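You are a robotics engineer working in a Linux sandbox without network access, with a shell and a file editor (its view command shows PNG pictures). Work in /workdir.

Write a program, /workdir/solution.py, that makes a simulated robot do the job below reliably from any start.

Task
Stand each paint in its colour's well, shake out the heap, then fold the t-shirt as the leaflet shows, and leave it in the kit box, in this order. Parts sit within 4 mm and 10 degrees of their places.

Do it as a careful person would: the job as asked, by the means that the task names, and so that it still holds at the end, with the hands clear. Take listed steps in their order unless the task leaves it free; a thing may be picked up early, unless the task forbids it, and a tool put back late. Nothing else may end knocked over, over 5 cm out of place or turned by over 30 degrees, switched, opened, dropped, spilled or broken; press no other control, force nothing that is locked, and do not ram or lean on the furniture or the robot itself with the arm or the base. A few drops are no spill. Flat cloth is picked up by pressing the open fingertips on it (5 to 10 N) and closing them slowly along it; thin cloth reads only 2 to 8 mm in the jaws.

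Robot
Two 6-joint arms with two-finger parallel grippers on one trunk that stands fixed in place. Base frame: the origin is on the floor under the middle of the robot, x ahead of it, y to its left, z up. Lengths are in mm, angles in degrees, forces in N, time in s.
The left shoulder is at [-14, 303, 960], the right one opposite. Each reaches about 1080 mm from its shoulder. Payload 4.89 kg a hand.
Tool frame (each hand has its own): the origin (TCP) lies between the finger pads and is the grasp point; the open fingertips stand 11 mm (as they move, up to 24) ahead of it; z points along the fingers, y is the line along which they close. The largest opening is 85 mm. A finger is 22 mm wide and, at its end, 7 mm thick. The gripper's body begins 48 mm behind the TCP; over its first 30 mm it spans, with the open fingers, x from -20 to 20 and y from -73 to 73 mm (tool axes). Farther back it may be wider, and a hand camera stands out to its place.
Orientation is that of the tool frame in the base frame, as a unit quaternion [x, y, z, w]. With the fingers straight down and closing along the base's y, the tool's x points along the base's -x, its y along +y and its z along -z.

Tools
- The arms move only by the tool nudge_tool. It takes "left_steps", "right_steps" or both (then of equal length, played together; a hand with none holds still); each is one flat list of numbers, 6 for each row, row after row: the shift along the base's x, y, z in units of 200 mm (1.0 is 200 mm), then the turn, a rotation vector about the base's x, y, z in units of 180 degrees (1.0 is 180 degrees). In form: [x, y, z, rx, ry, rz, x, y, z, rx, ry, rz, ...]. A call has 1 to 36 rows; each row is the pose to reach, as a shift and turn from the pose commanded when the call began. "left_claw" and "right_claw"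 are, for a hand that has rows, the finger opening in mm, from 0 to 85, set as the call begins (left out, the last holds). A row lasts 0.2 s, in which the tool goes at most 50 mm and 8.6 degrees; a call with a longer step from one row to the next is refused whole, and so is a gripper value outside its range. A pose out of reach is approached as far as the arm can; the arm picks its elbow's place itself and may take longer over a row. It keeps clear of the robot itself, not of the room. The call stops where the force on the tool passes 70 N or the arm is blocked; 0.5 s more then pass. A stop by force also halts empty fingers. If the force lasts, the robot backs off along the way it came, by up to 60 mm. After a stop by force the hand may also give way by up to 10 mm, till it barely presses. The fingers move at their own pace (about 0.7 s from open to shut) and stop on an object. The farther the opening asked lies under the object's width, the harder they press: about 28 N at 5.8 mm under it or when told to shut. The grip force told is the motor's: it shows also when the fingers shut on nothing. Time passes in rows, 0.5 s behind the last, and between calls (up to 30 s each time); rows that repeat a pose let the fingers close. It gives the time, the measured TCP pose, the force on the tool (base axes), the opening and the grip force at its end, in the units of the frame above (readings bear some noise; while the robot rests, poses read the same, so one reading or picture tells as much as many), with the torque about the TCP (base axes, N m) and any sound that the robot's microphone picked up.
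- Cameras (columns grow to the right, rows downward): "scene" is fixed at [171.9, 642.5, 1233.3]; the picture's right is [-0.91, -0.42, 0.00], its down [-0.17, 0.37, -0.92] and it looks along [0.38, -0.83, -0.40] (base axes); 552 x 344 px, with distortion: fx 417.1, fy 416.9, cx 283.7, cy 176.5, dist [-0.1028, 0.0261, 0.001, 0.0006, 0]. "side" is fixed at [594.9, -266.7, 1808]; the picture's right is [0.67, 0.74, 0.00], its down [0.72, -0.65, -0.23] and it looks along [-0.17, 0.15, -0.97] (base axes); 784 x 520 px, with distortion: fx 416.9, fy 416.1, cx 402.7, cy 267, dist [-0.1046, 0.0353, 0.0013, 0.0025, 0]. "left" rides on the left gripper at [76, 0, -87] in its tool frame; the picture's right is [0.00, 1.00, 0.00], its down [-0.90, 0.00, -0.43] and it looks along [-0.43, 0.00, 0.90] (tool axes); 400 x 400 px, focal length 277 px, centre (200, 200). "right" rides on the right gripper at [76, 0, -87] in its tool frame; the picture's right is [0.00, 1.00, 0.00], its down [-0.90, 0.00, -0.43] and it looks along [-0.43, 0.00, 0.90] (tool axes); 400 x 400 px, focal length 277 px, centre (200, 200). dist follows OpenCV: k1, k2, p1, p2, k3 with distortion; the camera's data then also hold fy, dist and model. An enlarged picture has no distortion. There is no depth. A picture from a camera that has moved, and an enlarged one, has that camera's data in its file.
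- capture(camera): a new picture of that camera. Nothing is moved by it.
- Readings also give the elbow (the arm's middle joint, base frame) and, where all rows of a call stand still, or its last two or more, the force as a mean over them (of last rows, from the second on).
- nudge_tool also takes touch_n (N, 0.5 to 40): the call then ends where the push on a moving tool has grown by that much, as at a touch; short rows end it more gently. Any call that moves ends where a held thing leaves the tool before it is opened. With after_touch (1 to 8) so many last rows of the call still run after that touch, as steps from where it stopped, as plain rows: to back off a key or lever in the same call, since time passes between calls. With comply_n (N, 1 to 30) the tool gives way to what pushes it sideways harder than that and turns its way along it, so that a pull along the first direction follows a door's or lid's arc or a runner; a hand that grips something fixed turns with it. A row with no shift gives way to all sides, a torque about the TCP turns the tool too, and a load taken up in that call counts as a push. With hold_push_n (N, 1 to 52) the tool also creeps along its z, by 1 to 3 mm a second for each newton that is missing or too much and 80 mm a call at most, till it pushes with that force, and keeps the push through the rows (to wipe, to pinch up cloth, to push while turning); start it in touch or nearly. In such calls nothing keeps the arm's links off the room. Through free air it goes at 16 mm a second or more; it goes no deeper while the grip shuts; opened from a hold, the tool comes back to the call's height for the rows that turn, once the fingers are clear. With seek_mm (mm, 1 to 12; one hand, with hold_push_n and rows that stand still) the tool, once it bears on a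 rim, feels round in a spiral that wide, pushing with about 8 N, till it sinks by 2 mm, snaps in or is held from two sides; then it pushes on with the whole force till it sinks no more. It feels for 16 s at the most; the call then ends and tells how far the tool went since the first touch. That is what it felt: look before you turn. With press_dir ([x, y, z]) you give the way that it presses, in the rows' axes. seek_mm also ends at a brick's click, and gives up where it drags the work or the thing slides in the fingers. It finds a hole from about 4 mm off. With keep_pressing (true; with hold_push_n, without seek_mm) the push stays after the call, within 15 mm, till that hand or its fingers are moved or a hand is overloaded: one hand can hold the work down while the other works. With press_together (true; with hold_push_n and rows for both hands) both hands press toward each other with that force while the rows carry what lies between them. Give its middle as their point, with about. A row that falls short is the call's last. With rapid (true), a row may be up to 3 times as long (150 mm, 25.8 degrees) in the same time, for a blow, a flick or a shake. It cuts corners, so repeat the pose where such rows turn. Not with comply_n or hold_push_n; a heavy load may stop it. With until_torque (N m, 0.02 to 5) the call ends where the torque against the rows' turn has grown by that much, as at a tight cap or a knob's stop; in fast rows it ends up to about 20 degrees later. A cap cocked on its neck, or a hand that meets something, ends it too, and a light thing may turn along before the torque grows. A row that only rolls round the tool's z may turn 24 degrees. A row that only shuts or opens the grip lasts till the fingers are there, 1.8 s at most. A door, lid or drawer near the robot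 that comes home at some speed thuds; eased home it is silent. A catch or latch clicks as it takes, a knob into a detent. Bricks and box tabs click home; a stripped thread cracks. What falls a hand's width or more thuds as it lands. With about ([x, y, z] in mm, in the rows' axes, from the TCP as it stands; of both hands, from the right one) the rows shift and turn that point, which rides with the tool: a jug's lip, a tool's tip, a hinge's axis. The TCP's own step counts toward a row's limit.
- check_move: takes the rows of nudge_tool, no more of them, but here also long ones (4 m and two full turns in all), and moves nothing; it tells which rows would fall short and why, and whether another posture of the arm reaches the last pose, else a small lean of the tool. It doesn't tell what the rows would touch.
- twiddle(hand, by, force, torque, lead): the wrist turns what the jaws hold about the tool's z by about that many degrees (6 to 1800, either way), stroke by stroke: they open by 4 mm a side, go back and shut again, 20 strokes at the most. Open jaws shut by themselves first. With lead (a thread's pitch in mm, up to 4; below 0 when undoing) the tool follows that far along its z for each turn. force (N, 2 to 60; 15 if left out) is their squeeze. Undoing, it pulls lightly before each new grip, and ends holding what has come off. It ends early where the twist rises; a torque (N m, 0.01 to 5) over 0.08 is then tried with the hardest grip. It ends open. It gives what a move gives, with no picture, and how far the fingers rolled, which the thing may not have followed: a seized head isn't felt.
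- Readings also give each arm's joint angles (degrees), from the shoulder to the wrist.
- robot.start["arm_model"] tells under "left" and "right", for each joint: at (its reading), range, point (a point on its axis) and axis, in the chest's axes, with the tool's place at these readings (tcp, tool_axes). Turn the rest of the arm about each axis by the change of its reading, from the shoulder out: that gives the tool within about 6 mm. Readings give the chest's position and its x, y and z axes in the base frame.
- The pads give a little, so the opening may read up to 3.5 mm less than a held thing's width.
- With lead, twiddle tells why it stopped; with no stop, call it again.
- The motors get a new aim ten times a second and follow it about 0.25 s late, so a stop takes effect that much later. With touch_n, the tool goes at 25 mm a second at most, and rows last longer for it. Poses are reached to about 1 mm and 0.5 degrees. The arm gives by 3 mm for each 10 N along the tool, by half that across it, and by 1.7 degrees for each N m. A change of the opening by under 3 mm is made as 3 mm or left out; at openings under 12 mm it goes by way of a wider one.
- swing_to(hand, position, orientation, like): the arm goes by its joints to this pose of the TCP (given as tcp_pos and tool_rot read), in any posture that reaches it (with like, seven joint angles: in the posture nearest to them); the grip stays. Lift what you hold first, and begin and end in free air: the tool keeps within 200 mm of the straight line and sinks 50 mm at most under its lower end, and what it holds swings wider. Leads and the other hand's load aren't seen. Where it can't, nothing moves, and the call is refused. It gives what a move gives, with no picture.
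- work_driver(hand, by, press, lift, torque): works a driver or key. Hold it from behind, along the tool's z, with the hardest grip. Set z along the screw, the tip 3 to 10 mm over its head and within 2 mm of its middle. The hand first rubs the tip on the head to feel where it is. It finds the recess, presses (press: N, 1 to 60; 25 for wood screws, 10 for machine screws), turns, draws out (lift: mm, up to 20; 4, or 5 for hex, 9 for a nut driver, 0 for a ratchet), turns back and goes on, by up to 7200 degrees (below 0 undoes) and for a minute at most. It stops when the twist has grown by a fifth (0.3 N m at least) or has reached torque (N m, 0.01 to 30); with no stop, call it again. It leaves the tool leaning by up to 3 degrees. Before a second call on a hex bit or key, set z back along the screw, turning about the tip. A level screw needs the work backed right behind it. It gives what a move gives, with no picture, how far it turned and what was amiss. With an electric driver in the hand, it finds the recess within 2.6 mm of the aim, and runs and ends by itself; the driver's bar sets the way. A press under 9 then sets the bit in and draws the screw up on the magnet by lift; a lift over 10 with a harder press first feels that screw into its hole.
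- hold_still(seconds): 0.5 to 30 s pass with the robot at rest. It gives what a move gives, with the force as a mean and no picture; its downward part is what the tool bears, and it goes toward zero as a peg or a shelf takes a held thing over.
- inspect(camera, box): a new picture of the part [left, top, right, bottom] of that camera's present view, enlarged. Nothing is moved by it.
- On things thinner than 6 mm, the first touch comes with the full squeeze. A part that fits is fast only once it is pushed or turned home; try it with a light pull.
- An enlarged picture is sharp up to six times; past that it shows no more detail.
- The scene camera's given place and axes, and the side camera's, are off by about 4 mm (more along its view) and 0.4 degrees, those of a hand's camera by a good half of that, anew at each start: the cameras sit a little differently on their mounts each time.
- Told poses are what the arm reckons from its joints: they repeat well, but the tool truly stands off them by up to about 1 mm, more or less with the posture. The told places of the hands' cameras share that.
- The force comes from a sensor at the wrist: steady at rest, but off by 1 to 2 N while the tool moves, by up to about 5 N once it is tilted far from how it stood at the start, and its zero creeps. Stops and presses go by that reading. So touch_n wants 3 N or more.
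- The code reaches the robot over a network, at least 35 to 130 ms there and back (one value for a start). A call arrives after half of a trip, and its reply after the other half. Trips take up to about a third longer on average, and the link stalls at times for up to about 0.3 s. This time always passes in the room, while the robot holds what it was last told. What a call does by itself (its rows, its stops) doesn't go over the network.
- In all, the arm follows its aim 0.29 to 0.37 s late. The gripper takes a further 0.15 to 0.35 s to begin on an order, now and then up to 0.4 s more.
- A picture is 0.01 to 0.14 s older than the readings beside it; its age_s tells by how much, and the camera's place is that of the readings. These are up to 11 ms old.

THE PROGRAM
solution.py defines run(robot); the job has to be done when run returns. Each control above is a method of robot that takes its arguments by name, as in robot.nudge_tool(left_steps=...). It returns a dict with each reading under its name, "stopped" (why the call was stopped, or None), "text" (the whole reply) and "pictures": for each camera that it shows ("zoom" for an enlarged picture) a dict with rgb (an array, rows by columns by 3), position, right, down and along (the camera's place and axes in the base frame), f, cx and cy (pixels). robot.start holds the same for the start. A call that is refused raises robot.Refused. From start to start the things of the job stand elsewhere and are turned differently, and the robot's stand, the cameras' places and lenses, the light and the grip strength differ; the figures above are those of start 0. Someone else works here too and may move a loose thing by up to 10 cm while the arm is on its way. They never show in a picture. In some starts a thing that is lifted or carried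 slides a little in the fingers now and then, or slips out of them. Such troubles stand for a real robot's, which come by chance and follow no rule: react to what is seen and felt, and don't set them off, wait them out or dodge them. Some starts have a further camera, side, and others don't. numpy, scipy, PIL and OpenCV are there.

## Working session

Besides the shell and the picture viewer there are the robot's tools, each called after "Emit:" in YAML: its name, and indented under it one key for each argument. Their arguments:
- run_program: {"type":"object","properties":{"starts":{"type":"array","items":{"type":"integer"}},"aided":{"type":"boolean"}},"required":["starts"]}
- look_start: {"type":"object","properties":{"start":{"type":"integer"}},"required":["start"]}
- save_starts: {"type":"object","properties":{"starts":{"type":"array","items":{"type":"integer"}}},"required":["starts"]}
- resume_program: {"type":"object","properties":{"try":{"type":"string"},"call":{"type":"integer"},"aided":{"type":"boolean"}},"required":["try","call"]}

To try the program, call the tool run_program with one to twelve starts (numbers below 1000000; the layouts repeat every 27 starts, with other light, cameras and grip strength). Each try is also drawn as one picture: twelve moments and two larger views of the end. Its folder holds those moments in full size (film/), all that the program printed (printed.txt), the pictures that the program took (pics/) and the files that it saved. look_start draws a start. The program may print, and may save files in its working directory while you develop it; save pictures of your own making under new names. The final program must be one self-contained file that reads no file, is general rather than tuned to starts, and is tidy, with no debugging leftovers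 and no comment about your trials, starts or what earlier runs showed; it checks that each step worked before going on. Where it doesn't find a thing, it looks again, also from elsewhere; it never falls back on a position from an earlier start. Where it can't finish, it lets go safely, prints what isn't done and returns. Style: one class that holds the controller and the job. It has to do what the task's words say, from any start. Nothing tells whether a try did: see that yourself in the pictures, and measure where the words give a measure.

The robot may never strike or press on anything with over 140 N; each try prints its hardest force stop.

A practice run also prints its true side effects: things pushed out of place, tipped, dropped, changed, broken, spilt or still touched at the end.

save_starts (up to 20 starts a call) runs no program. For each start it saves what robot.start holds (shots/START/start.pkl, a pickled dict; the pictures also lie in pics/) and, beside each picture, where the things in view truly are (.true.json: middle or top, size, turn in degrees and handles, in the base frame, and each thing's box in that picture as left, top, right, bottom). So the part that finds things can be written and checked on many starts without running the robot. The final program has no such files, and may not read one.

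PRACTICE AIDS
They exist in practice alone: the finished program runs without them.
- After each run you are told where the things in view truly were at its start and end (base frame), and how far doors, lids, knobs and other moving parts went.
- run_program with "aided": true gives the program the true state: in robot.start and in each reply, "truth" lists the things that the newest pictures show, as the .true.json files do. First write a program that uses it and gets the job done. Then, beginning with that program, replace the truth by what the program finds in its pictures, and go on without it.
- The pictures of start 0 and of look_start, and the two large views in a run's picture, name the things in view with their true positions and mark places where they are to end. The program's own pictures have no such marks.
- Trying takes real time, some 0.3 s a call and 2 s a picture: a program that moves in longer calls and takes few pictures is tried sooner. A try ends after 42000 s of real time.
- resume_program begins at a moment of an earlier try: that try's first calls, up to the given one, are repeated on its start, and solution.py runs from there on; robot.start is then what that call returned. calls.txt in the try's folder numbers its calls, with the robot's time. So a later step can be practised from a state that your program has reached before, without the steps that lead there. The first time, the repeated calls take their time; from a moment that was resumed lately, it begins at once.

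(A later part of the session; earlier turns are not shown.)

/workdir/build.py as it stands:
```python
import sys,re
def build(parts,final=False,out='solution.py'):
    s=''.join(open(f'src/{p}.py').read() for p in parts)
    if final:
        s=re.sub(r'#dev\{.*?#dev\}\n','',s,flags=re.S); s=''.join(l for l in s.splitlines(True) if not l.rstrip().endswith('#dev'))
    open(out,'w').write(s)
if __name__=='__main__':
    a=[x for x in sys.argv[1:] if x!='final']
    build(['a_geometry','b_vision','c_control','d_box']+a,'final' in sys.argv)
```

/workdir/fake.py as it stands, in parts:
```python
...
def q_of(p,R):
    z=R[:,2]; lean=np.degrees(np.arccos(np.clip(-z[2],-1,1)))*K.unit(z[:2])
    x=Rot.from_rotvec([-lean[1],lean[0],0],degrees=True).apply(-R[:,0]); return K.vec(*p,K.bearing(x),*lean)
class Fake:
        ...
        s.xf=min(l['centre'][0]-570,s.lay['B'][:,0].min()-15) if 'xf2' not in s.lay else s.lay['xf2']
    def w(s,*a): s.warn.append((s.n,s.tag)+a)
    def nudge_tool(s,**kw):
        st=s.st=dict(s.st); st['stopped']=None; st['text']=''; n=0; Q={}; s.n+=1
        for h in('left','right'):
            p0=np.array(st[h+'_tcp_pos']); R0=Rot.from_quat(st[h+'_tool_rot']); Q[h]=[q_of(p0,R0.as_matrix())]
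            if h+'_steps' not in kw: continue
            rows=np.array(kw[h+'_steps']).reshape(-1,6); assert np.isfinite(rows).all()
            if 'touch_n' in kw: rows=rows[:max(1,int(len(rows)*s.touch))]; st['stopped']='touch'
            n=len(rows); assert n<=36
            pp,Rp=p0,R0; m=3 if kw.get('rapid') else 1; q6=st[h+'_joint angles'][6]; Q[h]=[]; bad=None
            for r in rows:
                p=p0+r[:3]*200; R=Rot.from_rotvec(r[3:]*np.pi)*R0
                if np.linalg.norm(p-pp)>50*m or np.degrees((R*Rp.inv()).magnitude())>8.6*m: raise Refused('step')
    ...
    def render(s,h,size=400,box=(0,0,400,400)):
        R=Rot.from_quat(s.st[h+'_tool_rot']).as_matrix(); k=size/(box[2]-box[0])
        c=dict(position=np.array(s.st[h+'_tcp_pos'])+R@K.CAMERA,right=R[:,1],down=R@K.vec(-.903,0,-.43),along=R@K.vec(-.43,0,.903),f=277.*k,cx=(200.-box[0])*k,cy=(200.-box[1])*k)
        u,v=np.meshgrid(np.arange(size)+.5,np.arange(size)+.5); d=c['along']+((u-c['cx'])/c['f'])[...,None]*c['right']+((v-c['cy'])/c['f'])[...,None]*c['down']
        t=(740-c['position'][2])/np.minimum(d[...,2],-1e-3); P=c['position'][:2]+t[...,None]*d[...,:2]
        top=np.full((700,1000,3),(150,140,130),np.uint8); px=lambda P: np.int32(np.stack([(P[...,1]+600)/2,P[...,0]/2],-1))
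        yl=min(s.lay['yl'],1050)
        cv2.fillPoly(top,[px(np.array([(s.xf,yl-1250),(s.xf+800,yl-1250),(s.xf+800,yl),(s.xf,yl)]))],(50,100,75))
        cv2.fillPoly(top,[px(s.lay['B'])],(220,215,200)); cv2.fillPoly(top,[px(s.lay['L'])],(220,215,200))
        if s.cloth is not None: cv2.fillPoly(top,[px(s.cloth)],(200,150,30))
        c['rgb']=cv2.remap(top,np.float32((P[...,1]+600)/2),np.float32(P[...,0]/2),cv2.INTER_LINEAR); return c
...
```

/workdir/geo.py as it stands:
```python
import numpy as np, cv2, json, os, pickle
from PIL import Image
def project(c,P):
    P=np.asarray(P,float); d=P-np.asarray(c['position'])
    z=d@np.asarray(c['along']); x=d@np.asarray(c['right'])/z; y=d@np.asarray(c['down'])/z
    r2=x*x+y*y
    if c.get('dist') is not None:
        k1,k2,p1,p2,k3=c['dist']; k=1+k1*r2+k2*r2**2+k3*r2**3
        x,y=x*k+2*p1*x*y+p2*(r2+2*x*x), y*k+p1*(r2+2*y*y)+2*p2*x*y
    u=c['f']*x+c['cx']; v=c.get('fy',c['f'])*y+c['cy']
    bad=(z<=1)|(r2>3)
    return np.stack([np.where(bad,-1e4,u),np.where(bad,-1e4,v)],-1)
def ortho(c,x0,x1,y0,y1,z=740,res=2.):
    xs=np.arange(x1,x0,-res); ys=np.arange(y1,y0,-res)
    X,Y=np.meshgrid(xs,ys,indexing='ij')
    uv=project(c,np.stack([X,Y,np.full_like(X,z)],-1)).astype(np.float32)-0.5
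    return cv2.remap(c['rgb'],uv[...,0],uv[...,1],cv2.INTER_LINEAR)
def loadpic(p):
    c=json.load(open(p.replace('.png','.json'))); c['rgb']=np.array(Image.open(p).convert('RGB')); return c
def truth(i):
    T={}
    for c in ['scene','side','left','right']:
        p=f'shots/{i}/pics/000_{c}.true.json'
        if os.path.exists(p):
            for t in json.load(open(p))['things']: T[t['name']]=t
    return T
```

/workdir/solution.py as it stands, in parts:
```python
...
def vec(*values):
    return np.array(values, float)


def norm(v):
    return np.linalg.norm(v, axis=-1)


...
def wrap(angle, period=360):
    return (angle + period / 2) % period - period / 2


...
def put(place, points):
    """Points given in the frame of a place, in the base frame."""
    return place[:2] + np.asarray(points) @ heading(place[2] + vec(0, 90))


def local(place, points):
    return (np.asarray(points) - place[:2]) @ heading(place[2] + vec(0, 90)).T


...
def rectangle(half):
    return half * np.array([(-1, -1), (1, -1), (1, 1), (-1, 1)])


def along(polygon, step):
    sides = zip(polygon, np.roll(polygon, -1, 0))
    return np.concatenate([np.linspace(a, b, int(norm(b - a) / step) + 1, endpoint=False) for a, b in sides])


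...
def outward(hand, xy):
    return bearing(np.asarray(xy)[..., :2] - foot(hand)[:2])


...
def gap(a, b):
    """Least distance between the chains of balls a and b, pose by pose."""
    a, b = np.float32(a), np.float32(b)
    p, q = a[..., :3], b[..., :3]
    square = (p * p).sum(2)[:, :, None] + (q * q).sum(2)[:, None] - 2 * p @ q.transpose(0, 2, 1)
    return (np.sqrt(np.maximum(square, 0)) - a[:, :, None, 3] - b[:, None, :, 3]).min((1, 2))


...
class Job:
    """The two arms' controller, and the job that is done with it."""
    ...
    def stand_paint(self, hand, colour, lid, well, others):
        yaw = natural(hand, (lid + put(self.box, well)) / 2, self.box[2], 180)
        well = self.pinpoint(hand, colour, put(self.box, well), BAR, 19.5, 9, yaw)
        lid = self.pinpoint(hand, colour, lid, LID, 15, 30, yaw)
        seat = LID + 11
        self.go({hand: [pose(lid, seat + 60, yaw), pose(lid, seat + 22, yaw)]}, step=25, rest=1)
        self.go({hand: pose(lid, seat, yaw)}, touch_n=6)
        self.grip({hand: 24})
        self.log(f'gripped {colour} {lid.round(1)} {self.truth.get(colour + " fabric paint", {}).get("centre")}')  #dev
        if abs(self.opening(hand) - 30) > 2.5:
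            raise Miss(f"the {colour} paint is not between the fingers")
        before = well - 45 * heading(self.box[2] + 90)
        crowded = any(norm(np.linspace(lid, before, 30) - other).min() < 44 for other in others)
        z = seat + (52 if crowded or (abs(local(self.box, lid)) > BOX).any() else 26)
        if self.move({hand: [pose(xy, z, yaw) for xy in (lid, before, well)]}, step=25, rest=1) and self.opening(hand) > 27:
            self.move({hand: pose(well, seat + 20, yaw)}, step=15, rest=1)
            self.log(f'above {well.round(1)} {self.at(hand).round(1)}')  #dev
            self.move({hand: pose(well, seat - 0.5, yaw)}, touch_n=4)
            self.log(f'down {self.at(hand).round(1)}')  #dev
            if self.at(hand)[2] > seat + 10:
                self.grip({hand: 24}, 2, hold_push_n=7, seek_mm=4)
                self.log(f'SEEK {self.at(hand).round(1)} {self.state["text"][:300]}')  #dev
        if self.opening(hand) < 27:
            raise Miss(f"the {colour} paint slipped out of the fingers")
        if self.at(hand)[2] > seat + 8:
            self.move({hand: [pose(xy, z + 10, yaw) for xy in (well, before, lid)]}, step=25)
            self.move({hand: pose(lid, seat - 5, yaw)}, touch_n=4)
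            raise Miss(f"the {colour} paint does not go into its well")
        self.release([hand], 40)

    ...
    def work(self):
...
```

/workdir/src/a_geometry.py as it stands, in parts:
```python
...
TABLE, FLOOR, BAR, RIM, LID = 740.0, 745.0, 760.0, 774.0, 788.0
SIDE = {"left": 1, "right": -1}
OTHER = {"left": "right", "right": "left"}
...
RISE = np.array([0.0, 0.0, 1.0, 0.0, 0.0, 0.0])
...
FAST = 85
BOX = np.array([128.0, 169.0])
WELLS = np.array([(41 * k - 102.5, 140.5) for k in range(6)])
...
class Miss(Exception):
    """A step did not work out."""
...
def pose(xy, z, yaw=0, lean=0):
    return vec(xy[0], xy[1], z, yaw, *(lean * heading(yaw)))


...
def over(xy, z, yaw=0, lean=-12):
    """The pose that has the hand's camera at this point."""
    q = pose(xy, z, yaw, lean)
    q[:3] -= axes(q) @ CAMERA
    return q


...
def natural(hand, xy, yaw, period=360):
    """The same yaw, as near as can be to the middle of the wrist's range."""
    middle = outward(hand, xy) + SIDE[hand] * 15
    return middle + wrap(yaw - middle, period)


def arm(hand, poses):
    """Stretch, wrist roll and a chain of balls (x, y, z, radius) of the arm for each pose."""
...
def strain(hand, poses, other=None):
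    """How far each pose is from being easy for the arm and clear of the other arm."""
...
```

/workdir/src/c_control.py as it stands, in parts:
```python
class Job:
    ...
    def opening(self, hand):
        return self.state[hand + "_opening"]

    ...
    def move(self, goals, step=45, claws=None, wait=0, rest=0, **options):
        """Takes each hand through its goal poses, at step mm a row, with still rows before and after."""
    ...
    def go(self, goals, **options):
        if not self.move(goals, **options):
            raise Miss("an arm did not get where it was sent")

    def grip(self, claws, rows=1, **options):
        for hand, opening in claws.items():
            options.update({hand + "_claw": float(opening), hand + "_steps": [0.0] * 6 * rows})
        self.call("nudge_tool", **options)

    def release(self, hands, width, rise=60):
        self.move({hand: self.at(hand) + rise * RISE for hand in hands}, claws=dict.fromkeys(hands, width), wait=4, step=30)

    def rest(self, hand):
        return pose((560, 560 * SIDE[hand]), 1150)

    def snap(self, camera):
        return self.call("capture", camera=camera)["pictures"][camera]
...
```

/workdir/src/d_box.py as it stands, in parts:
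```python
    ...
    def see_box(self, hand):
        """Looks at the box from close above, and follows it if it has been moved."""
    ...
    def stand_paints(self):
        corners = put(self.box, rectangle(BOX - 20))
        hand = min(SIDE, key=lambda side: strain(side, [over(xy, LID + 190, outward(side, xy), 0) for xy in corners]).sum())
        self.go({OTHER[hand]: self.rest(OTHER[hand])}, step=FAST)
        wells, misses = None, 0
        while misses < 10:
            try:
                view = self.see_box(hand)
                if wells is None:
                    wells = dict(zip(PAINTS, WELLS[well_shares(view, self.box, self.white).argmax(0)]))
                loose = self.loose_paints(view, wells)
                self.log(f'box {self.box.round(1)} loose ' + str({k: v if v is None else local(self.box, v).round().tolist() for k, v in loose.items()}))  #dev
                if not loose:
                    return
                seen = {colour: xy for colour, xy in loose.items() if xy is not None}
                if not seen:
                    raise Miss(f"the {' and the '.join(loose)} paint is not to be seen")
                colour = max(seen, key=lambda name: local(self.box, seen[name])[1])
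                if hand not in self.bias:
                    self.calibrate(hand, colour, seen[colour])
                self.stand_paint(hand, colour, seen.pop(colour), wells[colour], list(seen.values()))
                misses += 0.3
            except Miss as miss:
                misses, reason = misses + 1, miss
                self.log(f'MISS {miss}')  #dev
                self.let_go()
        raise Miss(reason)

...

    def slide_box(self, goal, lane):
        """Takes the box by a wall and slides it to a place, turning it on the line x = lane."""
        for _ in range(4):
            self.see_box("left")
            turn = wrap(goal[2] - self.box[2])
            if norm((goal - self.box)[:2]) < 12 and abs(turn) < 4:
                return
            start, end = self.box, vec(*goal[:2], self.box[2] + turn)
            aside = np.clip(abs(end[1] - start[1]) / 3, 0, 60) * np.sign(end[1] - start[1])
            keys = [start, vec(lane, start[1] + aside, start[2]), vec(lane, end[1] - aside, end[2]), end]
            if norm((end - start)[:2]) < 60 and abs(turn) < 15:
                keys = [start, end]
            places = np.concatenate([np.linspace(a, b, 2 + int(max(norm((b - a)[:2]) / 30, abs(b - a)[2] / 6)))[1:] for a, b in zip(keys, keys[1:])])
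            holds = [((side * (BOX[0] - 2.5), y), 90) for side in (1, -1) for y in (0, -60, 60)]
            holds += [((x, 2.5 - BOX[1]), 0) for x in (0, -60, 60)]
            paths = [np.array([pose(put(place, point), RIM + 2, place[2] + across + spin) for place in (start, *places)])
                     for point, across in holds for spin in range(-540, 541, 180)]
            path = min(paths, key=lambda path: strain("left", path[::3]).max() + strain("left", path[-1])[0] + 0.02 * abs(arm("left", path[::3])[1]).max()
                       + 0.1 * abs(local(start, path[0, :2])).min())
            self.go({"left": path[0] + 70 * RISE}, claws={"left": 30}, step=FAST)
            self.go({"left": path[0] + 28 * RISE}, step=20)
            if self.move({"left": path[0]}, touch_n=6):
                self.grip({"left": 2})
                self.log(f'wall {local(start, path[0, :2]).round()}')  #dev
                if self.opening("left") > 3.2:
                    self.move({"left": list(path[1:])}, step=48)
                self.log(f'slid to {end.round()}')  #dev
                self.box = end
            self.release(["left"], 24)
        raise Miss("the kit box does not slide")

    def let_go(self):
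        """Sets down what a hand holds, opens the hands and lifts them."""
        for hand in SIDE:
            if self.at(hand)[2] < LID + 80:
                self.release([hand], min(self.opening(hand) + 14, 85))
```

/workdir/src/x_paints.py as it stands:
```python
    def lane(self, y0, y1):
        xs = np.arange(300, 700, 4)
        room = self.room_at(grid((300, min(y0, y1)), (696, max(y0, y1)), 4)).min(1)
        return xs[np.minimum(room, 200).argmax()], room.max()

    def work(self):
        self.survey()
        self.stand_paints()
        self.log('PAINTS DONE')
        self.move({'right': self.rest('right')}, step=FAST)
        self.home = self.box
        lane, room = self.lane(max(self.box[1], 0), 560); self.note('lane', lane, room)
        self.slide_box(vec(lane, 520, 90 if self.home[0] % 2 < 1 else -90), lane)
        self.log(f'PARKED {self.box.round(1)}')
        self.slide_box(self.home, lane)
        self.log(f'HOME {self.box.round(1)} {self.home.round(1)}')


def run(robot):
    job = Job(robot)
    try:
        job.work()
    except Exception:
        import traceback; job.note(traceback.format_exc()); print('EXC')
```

```bash
cd /workdir && cat > fake2.py <<'E'
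# kinematic stand-in with a drawn box and pots
from fake import *
import solution as S
RGB={'red':(190,40,40),'orange':(230,120,40),'green':(80,150,70),'blue':(60,100,200),'purple':(140,90,200),'black':(55,55,55)}
class Fake2(Fake):
    def __init__(s,i):
        super().__init__(i); b=s.T['kit box']; s.box=K.vec(*b['centre'][:2],b['yaw'])
        s.pots={k:S.local(s.box,K.vec(*s.T[k+' fabric paint']['centre'][:2])) for k in RGB}; s.held={}; s.cloth=None; s.touch=1.; s.margin=1e9
    def nudge_tool(s,**kw):
        kw=dict(kw); t=kw.pop('touch_n',None)
        before={h:s.q(h) for h in S.SIDE}
        for h in S.SIDE:
            q=before[h]
            if h+'_claw' in kw:
                s.held.pop(h,None)
                if kw[h+'_claw']<30 and q[2]<805:
                    l=S.local(s.box,q[:2])
                    for k,p in s.pots.items():
                        if S.norm(p-l)<6: s.held[h]=(k,); kw[h+'_claw']=30
                    if kw[h+'_claw']<5 and abs((abs(l)-S.BOX).max()+2.5)<6: s.held[h]=('box',S.local(q[[0,1,3]],s.box[:2]),s.box[2]-q[3]); kw[h+'_claw']=5
        st=super().nudge_tool(**kw)
        for h,g in s.held.items():
            q=s.q(h)
            if g[0]=='box':
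                s.box=K.vec(*S.put(q[[0,1,3]],g[1]),K.wrap(q[3]+g[2]))
                for r in np.array(kw.get(h+'_steps',[])).reshape(-1,6):
                    p=K.vec(*(before[h][:2]+200*r[:2]),before[h][3]+180*r[5]); b=K.vec(*S.put(p,g[1]),p[2]+g[2]); o=S.put(b,S.along(S.rectangle(S.BOX),20))
                    d=min(-cv2.pointPolygonTest(np.float32(s.lay['L']),tuple(x),True) for x in o); s.margin=min(s.margin,d)
                    if o[:,0].min()<s.xf-30: s.w('overhang',int(s.xf-o[:,0].min())); break
            else: s.pots[g[0]]=S.local(s.box,q[:2])
        return st
    def q(s,h): return q_of(np.array(s.st[h+'_tcp_pos']),Rot.from_quat(s.st[h+'_tool_rot']).as_matrix())
    def render(s,h,size=400,box=(0,0,400,400)):
        R=Rot.from_quat(s.st[h+'_tool_rot']).as_matrix(); k=size/(box[2]-box[0])
        c=dict(position=np.array(s.st[h+'_tcp_pos'])+R@K.CAMERA,right=R[:,1],down=R@K.vec(-.903,0,-.43),along=R@K.vec(-.43,0,.903),f=277.*k,cx=(200.-box[0])*k,cy=(200.-box[1])*k)
        u,v=np.meshgrid(np.arange(size)+.5,np.arange(size)+.5); d=c['along']+((u-c['cx'])/c['f'])[...,None]*c['right']+((v-c['cy'])/c['f'])[...,None]*c['down']
        P=lambda z: c['position'][:2]+((z-c['position'][2])/np.minimum(d[...,2],-1e-3))[...,None]*d[...,:2]
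        top=np.full((700,1000,3),(110,90,80),np.uint8); px=lambda P: np.int32(np.stack([(P[...,1]+600)/2,P[...,0]/2],-1))
        yl=max(min(s.lay['yl'],1050),830); xf=max(s.xf,184)
        cv2.fillPoly(top,[px(np.array([(xf,yl-1250),(xf+800,yl-1250),(xf+800,yl),(xf,yl)]))],(50,100,80))
        cv2.fillPoly(top,[px(s.lay['L'])],(200,200,195))
        if s.cloth is not None: cv2.fillPoly(top,[px(s.cloth)],(200,150,30))
        p=P(740); im=cv2.remap(top,np.float32((p[...,1]+600)/2),np.float32(p[...,0]/2),cv2.INTER_LINEAR)
        im[(abs(S.local(s.box,P(774)))<S.BOX).all(-1)]=(200,200,195)
        l=S.local(s.box,P(760))
        for w,col in zip(S.WELLS,RGB.values()): im[S.norm(l-w)<19.5]=col; im[S.norm(l-w)<16]=np.array(col)//2
        l=S.local(s.box,P(788))
        for k,w in s.pots.items(): im[S.norm(l-w)<15]=RGB[k]
        c['rgb']=cv2.GaussianBlur(im,(0,0),.7); return c
if __name__=='__main__':
    import traceback
    for k in (map(int,sys.argv[1:]) if len(sys.argv)>1 else range(27)):
        f=Fake2(k); j=S.Job(f)
        try: j.work()
        except Exception: print(k,traceback.format_exc()[-300:])
        log=open('log.txt').read()
        print(k,round(f.st['t']),list(j.bias),'miss',log.count('MISS'),'slides',log.count('slid to'),'leaf',int(f.margin),[l[:22] for l in log.splitlines() if l.startswith('lane')],len(f.warn),'; '.join(' '.join(map(str,w))[:90] for w in f.warn[:3]))
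E
time python fake2.py
```

```text
0 145 ['right'] miss 0 slides 2 leaf 94 ['lane 388 244.0'] 6 31 gripped red [ 460. -141.] [460.0, -141.0, 766.0] joint right [250.0, -226.0, 825.0] [16; 32 gripped red [ 460. -141.] [460.0, -141.0, 766.0] joint right [250.0, -226.0, 819.0] [16; 33 above [ 249.8 -225.5] [ 249.8 -225.5  819.    64.    -0.    -0. ] joint right [250.0, -
1 140 ['left'] miss 0 slides 2 leaf 59 ['lane 432 228.0'] 0 
2 159 ['left'] miss 0 slides 2 leaf 51 ['lane 432 260.0'] 8 68 PAINTS DONE joint left [568.0, 153.0, 846.0] [14.0, 23.0, 109.0, 132.0, 90.0, 172.0]; 69 PAINTS DONE joint left [568.0, 153.0, 804.0] [14.0, 27.0, 111.0, 138.0, 90.0, 172.0]; 70 PAINTS DONE joint left [568.0, 153.0, 776.0] [14.0, 31.0, 111.0, 142.0, 90.0, 172.0]
3 144 ['right'] miss 0 slides 2 leaf 71 ['lane 480 240.0'] 0 
4 141 ['left'] miss 0 slides 2 leaf 115 ['lane 388 228.0'] 0 
5 154 ['left'] miss 0 slides 2 leaf 71 ['lane 436 236.0'] 0 
6 142 ['left'] miss 0 slides 2 leaf 70 ['lane 432 228.0'] 0 
7 139 ['left'] miss 0 slides 2 leaf 20 ['lane 392 208.0'] 2 33 above [284.7 201.9] [284.7 201.9 819.  -13.   -0.    0. ] joint left [285.0, 202.0, 798; 34 down [284.7 201.9 798.5 -13.   -0.    0. ] joint left [285.0, 202.0, 798.0] [19.0, -1.0
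8   self.go({"left": path[0] + 70 * RISE}, claws={"left": 30}, step=FAST)
    ~~~~~~~^^^^^^^^^^^^^^^^^^^^^^^^^^^^^^^^^^^^^^^^^^^^^^^^^^^^^^^^^^^^^^
  File "/workdir/solution.py", line 371, in go
    raise Miss("an arm did not get where it was sent")
solution.Miss: an arm did not get where it was sent

8 115 ['left'] miss 0 slides 0 leaf 1000000000 ['lane 428 244.0'] 1 68 PAINTS DONE joint left [428.0, 175.0, 857.0] [16.0, 7.0, 129.0, 136.0, 89.0, -178.0]
9 149 ['left'] miss 0 slides 2 leaf 108 ['lane 388 260.0'] 0 
10 141 ['left'] miss 0 slides 2 leaf 33 ['lane 380 220.0'] 0 
11 140 ['left'] miss 0 slides 2 leaf 84 ['lane 384 228.0'] 2 53 above [279.  200.8] [279.  200.8 819.  -92.9   0.    0. ] joint left [279.0, 201.0, 798; 54 down [279.  200.8 798.5 -92.9   0.    0. ] joint left [279.0, 201.0, 798.0] [19.0, -1.0
12 142 ['left'] miss 0 slides 2 leaf 117 ['lane 388 244.0'] 1 26 box [358.8 -23.7  90. ] loose {'red': [62.0, -15.0], 'orange': [-70.0, -86.0], 'blue': 
13 151 ['left'] miss 1 slides 2 leaf 76 ['lane 380 260.0'] 0 
14 140 ['left'] miss 0 slides 2 leaf 31 ['lane 444 252.0'] 0 
15 146 ['left'] miss 0 slides 2 leaf 38 ['lane 432 252.0'] 0 
16 148 ['left'] miss 0 slides 2 leaf 38 ['lane 380 260.0'] 0 
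17 141 ['left'] miss 0 slides 2 leaf 16 ['lane 432 264.0'] 0 
18 140 ['left'] miss 0 slides 2 leaf 63 ['lane 440 224.7876'] 0 
19   self.go({"left": path[0] + 70 * RISE}, claws={"left": 30}, step=FAST)
    ~~~~~~~^^^^^^^^^^^^^^^^^^^^^^^^^^^^^^^^^^^^^^^^^^^^^^^^^^^^^^^^^^^^^^
  File "/workdir/solution.py", line 371, in go
    raise Miss("an arm did not get where it was sent")
solution.Miss: an arm did not get where it was sent

19 116 ['left'] miss 0 slides 0 leaf 1000000000 ['lane 424 228.0'] 1 68 PAINTS DONE joint left [488.0, 168.0, 846.0] [15.0, 15.0, 122.0, 136.0, 90.0, -174.0]
20 146 ['right'] miss 0 slides 2 leaf 75 ['lane 424 248.0'] 0 
21 144 ['left'] miss 0 slides 2 leaf 92 ['lane 440 248.0'] 0 
22 142 ['left'] miss 0 slides 2 leaf 62 ['lane 484 252.0'] 0 
23 139 ['left'] miss 0 slides 2 leaf 53 ['lane 484 256.0'] 0 
24 142 ['left'] miss 0 slides 2 leaf 58 ['lane 380 240.0'] 0 
25 145 ['left'] miss 0 slides 2 leaf 92 ['lane 488 244.0'] 0 
26 149 ['left'] miss 0 slides 2 leaf 120 ['lane 436 252.0'] 0 
real	3m21.105s
user	3m17.260s
sys	0m5.258s
```

```bash
cd /workdir && python - <<'E'
p='src/d_box.py'; s=open(p).read()
a=s.index('        corners = put(self.box'); b=s.index('        self.go({OTHER[hand]')
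s=s[:a]+'''        spots = put(self.box, [*WELLS[::5], *rectangle(vec(70, 90))])
        poses = {side: [q for xy in spots for yaw in [natural(side, xy, self.box[2], 180)]
                        for q in (pose(xy, LID, yaw), over(xy, LID + 190, yaw, 0))] for side in SIDE}
        hand = min(SIDE, key=lambda side: strain(side, poses[side]).max())
'''+s[b:]
a=s.index('    def slide_box'); b=s.index('    def let_go')
s=s[:a]+'''    def slide_box(self, goal, lane):
        """Takes the box by a wall and slides it to a place, turning it on the line x = lane."""
        holds = [((side * (BOX[0] - 2.5), y), 90) for side in (1, -1) for y in (0, -60, 60)]
        holds += [((x, 2.5 - BOX[1]), 0) for x in (0, -60, 60)]
        for _ in range(7):
            self.see_box("left")
            start, end = self.box, vec(*goal[:2], self.box[2] + wrap(goal[2] - self.box[2]))
            if norm((end - start)[:2]) < 12 and abs(end - start)[2] < 4:
                return
            keys = [start, end]
            if norm((end - start)[:2]) > 60 or abs(end - start)[2] > 15:
                aside = np.clip((end[1] - start[1]) / 3, -60, 60)
                keys[1:1] = vec(lane, start[1] + aside, start[2]), vec(lane, end[1] - aside, end[2])
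            places = np.vstack([start] + [np.linspace(a, b, 2 + int(max(norm((b - a)[:2]) / 30, abs(b - a)[2] / 6)))[1:]
                                          for a, b in zip(keys, keys[1:])])
            options = []
            for point, across in holds:
                for spin in (0, 180):
                    yaw = natural("left", put(start, point), start[2] + across + spin) - start[2]
                    path = np.array([pose(put(place, point), RIM + 2, place[2] + yaw) for place in places])
                    easy = np.cumprod(strain("left", path) < 10).sum()
                    options.append((easy - abs(vec(*point)).min() / 200 - abs(arm("left", path)[1]).max() / 300, path[:easy]))
            path = max(options, key=lambda option: option[0])[1]
            if len(path) < 2:
                break
            self.go({"left": path[0] + 70 * RISE}, claws={"left": 22}, step=FAST)
            self.go({"left": path[0] + 28 * RISE}, step=20)
            if self.move({"left": path[0]}, touch_n=6):
                self.grip({"left": 2})
                self.log(f'wall {local(start, path[0, :2]).round()}')  #dev
                if self.opening("left") > 2.8:
                    self.move({"left": list(path[1:])}, step=48)
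                    self.box = places[len(path) - 1]
                self.log(f'slid to {self.box.round()}')  #dev
            self.release(["left"], 20)
        raise Miss("the kit box does not slide")

'''+s[b:]
open(p,'w').write(s)
p='src/x_paints.py'; s=open(p).read(); s=s.replace('np.minimum(room, 200)','np.minimum(room, 186)'); open(p,'w').write(s)
E
python build.py x_paints; (python fake2.py 0 2 7 8 11 > f1.txt &  python fake2.py 12 13 17 19 20 > f2.txt; wait); cat f1.txt f2.txt
```

```text
0 168 ['left'] miss 0 slides 3 leaf 93 [] 7 16 box [ 421.1 -194.8   64. ] loose {'red': [63.0, -13.0], 'orange': [-69.0, -85.0], 'gree; 26 box [ 421.1 -194.7   64. ] loose {'red': [63.0, -13.0], 'orange': [-69.0, -85.0], 'blue; 31 gripped red [ 460.  -140.9] [460.0, -141.0, 766.0] arms 29 11 13
2 176 ['left'] miss 0 slides 4 leaf 51 ['lane 420 260.0'] 0 
7 141 ['right'] miss 0 slides 2 leaf 32 ['lane 380 208.0'] 3 31 gripped red [415.  15.] [415.0, 15.0, 766.0] arms 29 12 14; 32 gripped red [415.  15.] [415.0, 15.0, 766.0] arms 31 0 2; 34 down [284.7 201.9 798.5 -13.   -0.    0. ] arms 19 6 7
8 169 ['left'] miss 0 slides 4 leaf 95 ['lane 416 244.0'] 0 
11 170 ['right'] miss 0 slides 4 leaf 70 ['lane 372 228.0'] 2 6 bias [0.02 0.03] arms 38 2 4; 56 box [414.   90.6  87. ] loose {'black': [-0.0, -90.0]} arms 28 3 5
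12 142 ['left'] miss 0 slides 2 leaf 129 ['lane 376 244.0'] 1 26 box [358.8 -23.7  90. ] loose {'red': [62.0, -15.0], 'orange': [-70.0, -86.0], 'blue': 
13 151 ['left'] miss 0 slides 2 leaf 76 ['lane 368 260.0'] 0 
17 141 ['left'] miss 0 slides 2 leaf 16 ['lane 420 264.0'] 0 
19 169 ['left'] miss 0 slides 4 leaf 54 ['lane 412 228.0'] 0 
20 146 ['right'] miss 0 slides 2 leaf 75 ['lane 412 248.0'] 0 
```

```bash
cd /workdir && python - <<'E'
from solution import *
import pickle
s=pickle.load(open('shots/7/start.pkl','rb'))
print([j['range'] for j in s['arm_model']['left']['joints']] if 'joints' in s['arm_model']['left'] else s['arm_model']['left'])
for xy in [(560,560),(600,420),(480,700),(400,800),(650,560),(300,850),(700,420)]:
  for z in (1000,1150,1300):
    rest=pose(xy,z,outward('left',xy))
    Q=np.array([pose(p,zz,y) for p in [(285,202),(279,201),(250,226),(300,150)] for zz in (799,830) for y in (60,90)])
    print(xy,z,gap(arm('right',Q)[2],arm('left',rest)[2]).round()[::4],strain('left',rest),end=' | ')
  print()
for p in [(285,202),(279,201),(250,226)]: print(strain('left',pose(p,799,-13)),arm('left',pose(p,799,-13))[0])
E
```

```text
{'at': [0.84, 11.71, 0.0, 94.67, 106.36, 89.94, 0.89], 'range': [[-170.0, 170.0], [-95.0, 112.0], [0.0, 0.0], [2.0, 164.0], [-66.0, 273.0], [-170.0, 170.0], [-175.0, 175.0]], 'point': [[60.0, 420.0, 0.0], [58.0, 282.0, 0.0], [58.0, 282.0, 0.0], [146.2, 411.7, 416.2], [522.2, 406.2, 305.6], [520.4, 279.2, 305.6], [620.3, 277.7, 205.6]], 'axis': [[0.0, 0.0, -1.0], [0.0146, 0.9999, 0.0], [0.0, 0.0, 0.0], [0.0146, 0.9999, 0.0], [-0.0146, -0.9999, 0.0], [0.9999, -0.0146, -0.0003], [0.0003, 0.001, 1.0]], 'slides': [False, False, False, False, False, False, False], 'tcp': [620.3, 277.5, 63.5], 'tool_axes': [[-1.0, -0.001, 0.0003], [-0.001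, 1.0, -0.001], [-0.0003, -0.001, -1.0]]}
(560, 560) 1000 [ 72.  67.  29. 114.] [0.] | (560, 560) 1150 [ 72.  67.  29. 114.] [0.] | (560, 560) 1300 [ 72.  67.  29. 114.] [0.] | 
(600, 420) 1000 [100.  94.  59. 136.] [0.] | (600, 420) 1150 [100.  94.  59. 136.] [0.] | (600, 420) 1300 [100.  94.  59. 136.] [0.] | 
(480, 700) 1000 [ 62.  59.  21. 112.] [0.] | (480, 700) 1150 [ 62.  59.  21. 112.] [0.] | (480, 700) 1300 [ 62.  59.  21. 112.] [0.] | 
(400, 800) 1000 [ 74.  72.  37. 127.] [0.] | (400, 800) 1150 [ 74.  72.  37. 127.] [0.] | (400, 800) 1300 [ 74.  72.  37. 127.] [0.] | 
(650, 560) 1000 [ 78.  73.  36. 119.] [0.] | (650, 560) 1150 [ 78.  73.  36. 119.] [0.] | (650, 560) 1300 [ 78.  73.  36. 119.] [0.] | 
(300, 850) 1000 [ 98.  97.  64. 152.] [0.] | (300, 850) 1150 [ 98.  97.  64. 152.] [0.] | (300, 850) 1300 [ 98.  97.  64. 152.] [0.] | 
(700, 420) 1000 [ 85.  81.  45. 128.] [0.] | (700, 420) 1150 [ 90.  86.  51. 132.] [0.] | (700, 420) 1300 [ 73.  69.  34. 118.] [0.] | 
[44.12117257] [200.29294248]
[54.96615695] [196.67794768]
[169.65929933] [158.44690022]
```

```bash
cd /workdir && python - <<'E'
p='src/c_control.py'; s=open(p).read()
s=s.replace('''    def rest(self, hand):
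        return pose((560, 560 * SIDE[hand]), 1150)

''','')
open(p,'w').write(s)
p='src/a_geometry.py'; s=open(p).read()
s+='''def aside(hand, work):
    """A resting pose that leaves the other arm room for these poses."""
    spots = [vec(x, y * SIDE[hand]) for x, y in ((580, 480), (560, 380), (540, 620), (420, 760), (250, 860))]
    rests = [pose(xy, 1120, outward(hand, xy)) for xy in spots]
    return min(rests, key=lambda rest: strain(OTHER[hand], work, rest).sum())


'''
open(p,'w').write(s)
p='src/d_box.py'; s=open(p).read()
a=s.index('        poses = {side'); b=s.index('        wells, misses')
s=s[:a]+'''        work = {side: [q for xy in spots for yaw in [natural(side, xy, self.box[2], 180)]
                       for q in (pose(xy, LID, yaw), over(xy, LID + 190, yaw, 0))] for side in SIDE}
        hand = min(SIDE, key=lambda side: strain(side, work[side], aside(OTHER[side], work[side])).max())
        self.go({OTHER[hand]: aside(OTHER[hand], work[hand])}, step=FAST)
'''+s[b:]
s=s.replace('''                aside = np.clip((end[1] - start[1]) / 3, -60, 60)
                keys[1:1] = vec(lane, start[1] + aside, start[2]), vec(lane, end[1] - aside, end[2])''','''                lead = np.clip((end[1] - start[1]) / 3, -60, 60)
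                keys[1:1] = vec(lane, start[1] + lead, start[2]), vec(lane, end[1] - lead, end[2])''')
open(p,'w').write(s)
p='src/x_paints.py'; s=open(p).read(); s=s.replace("self.rest('right')","aside('right', [pose(xy, z) for xy in put(self.box, rectangle(BOX)) for z in (RIM, 1100)])"); open(p,'w').write(s)
E
python build.py x_paints; (python fake2.py 0 7 11 > f1.txt &  python fake2.py 12 10 20 > f2.txt; wait); cat f1.txt f2.txt | sed 's/loose {[^}]*}//g'; sed -i 's/s.warn.append((s.n,s.tag)+a)/s.warn.append((s.n,s.tag[:14])+a)/' fake.py
```

```text
0 169 ['left'] miss 0 slides 1 leaf 93 [] 1 26 box [ 421.1 -194.7   64. ] loose {'red': [63.0, -13.0], 'orange': [-69.0, -85.0], 'blue
7 142 ['right'] miss 0 slides 1 leaf 32 [] 0 
11 170 ['right'] miss 0 slides 4 leaf 70 ['lane 372 228.0'] 0 
12 143 ['left'] miss 0 slides 3 leaf 129 ['lane 376 244.0'] 0 
10 140 ['left'] miss 0 slides 2 leaf 45 ['lane 380 208.0'] 0 
20 146 ['right'] miss 0 slides 3 leaf 75 ['lane 372 228.0'] 0 
```

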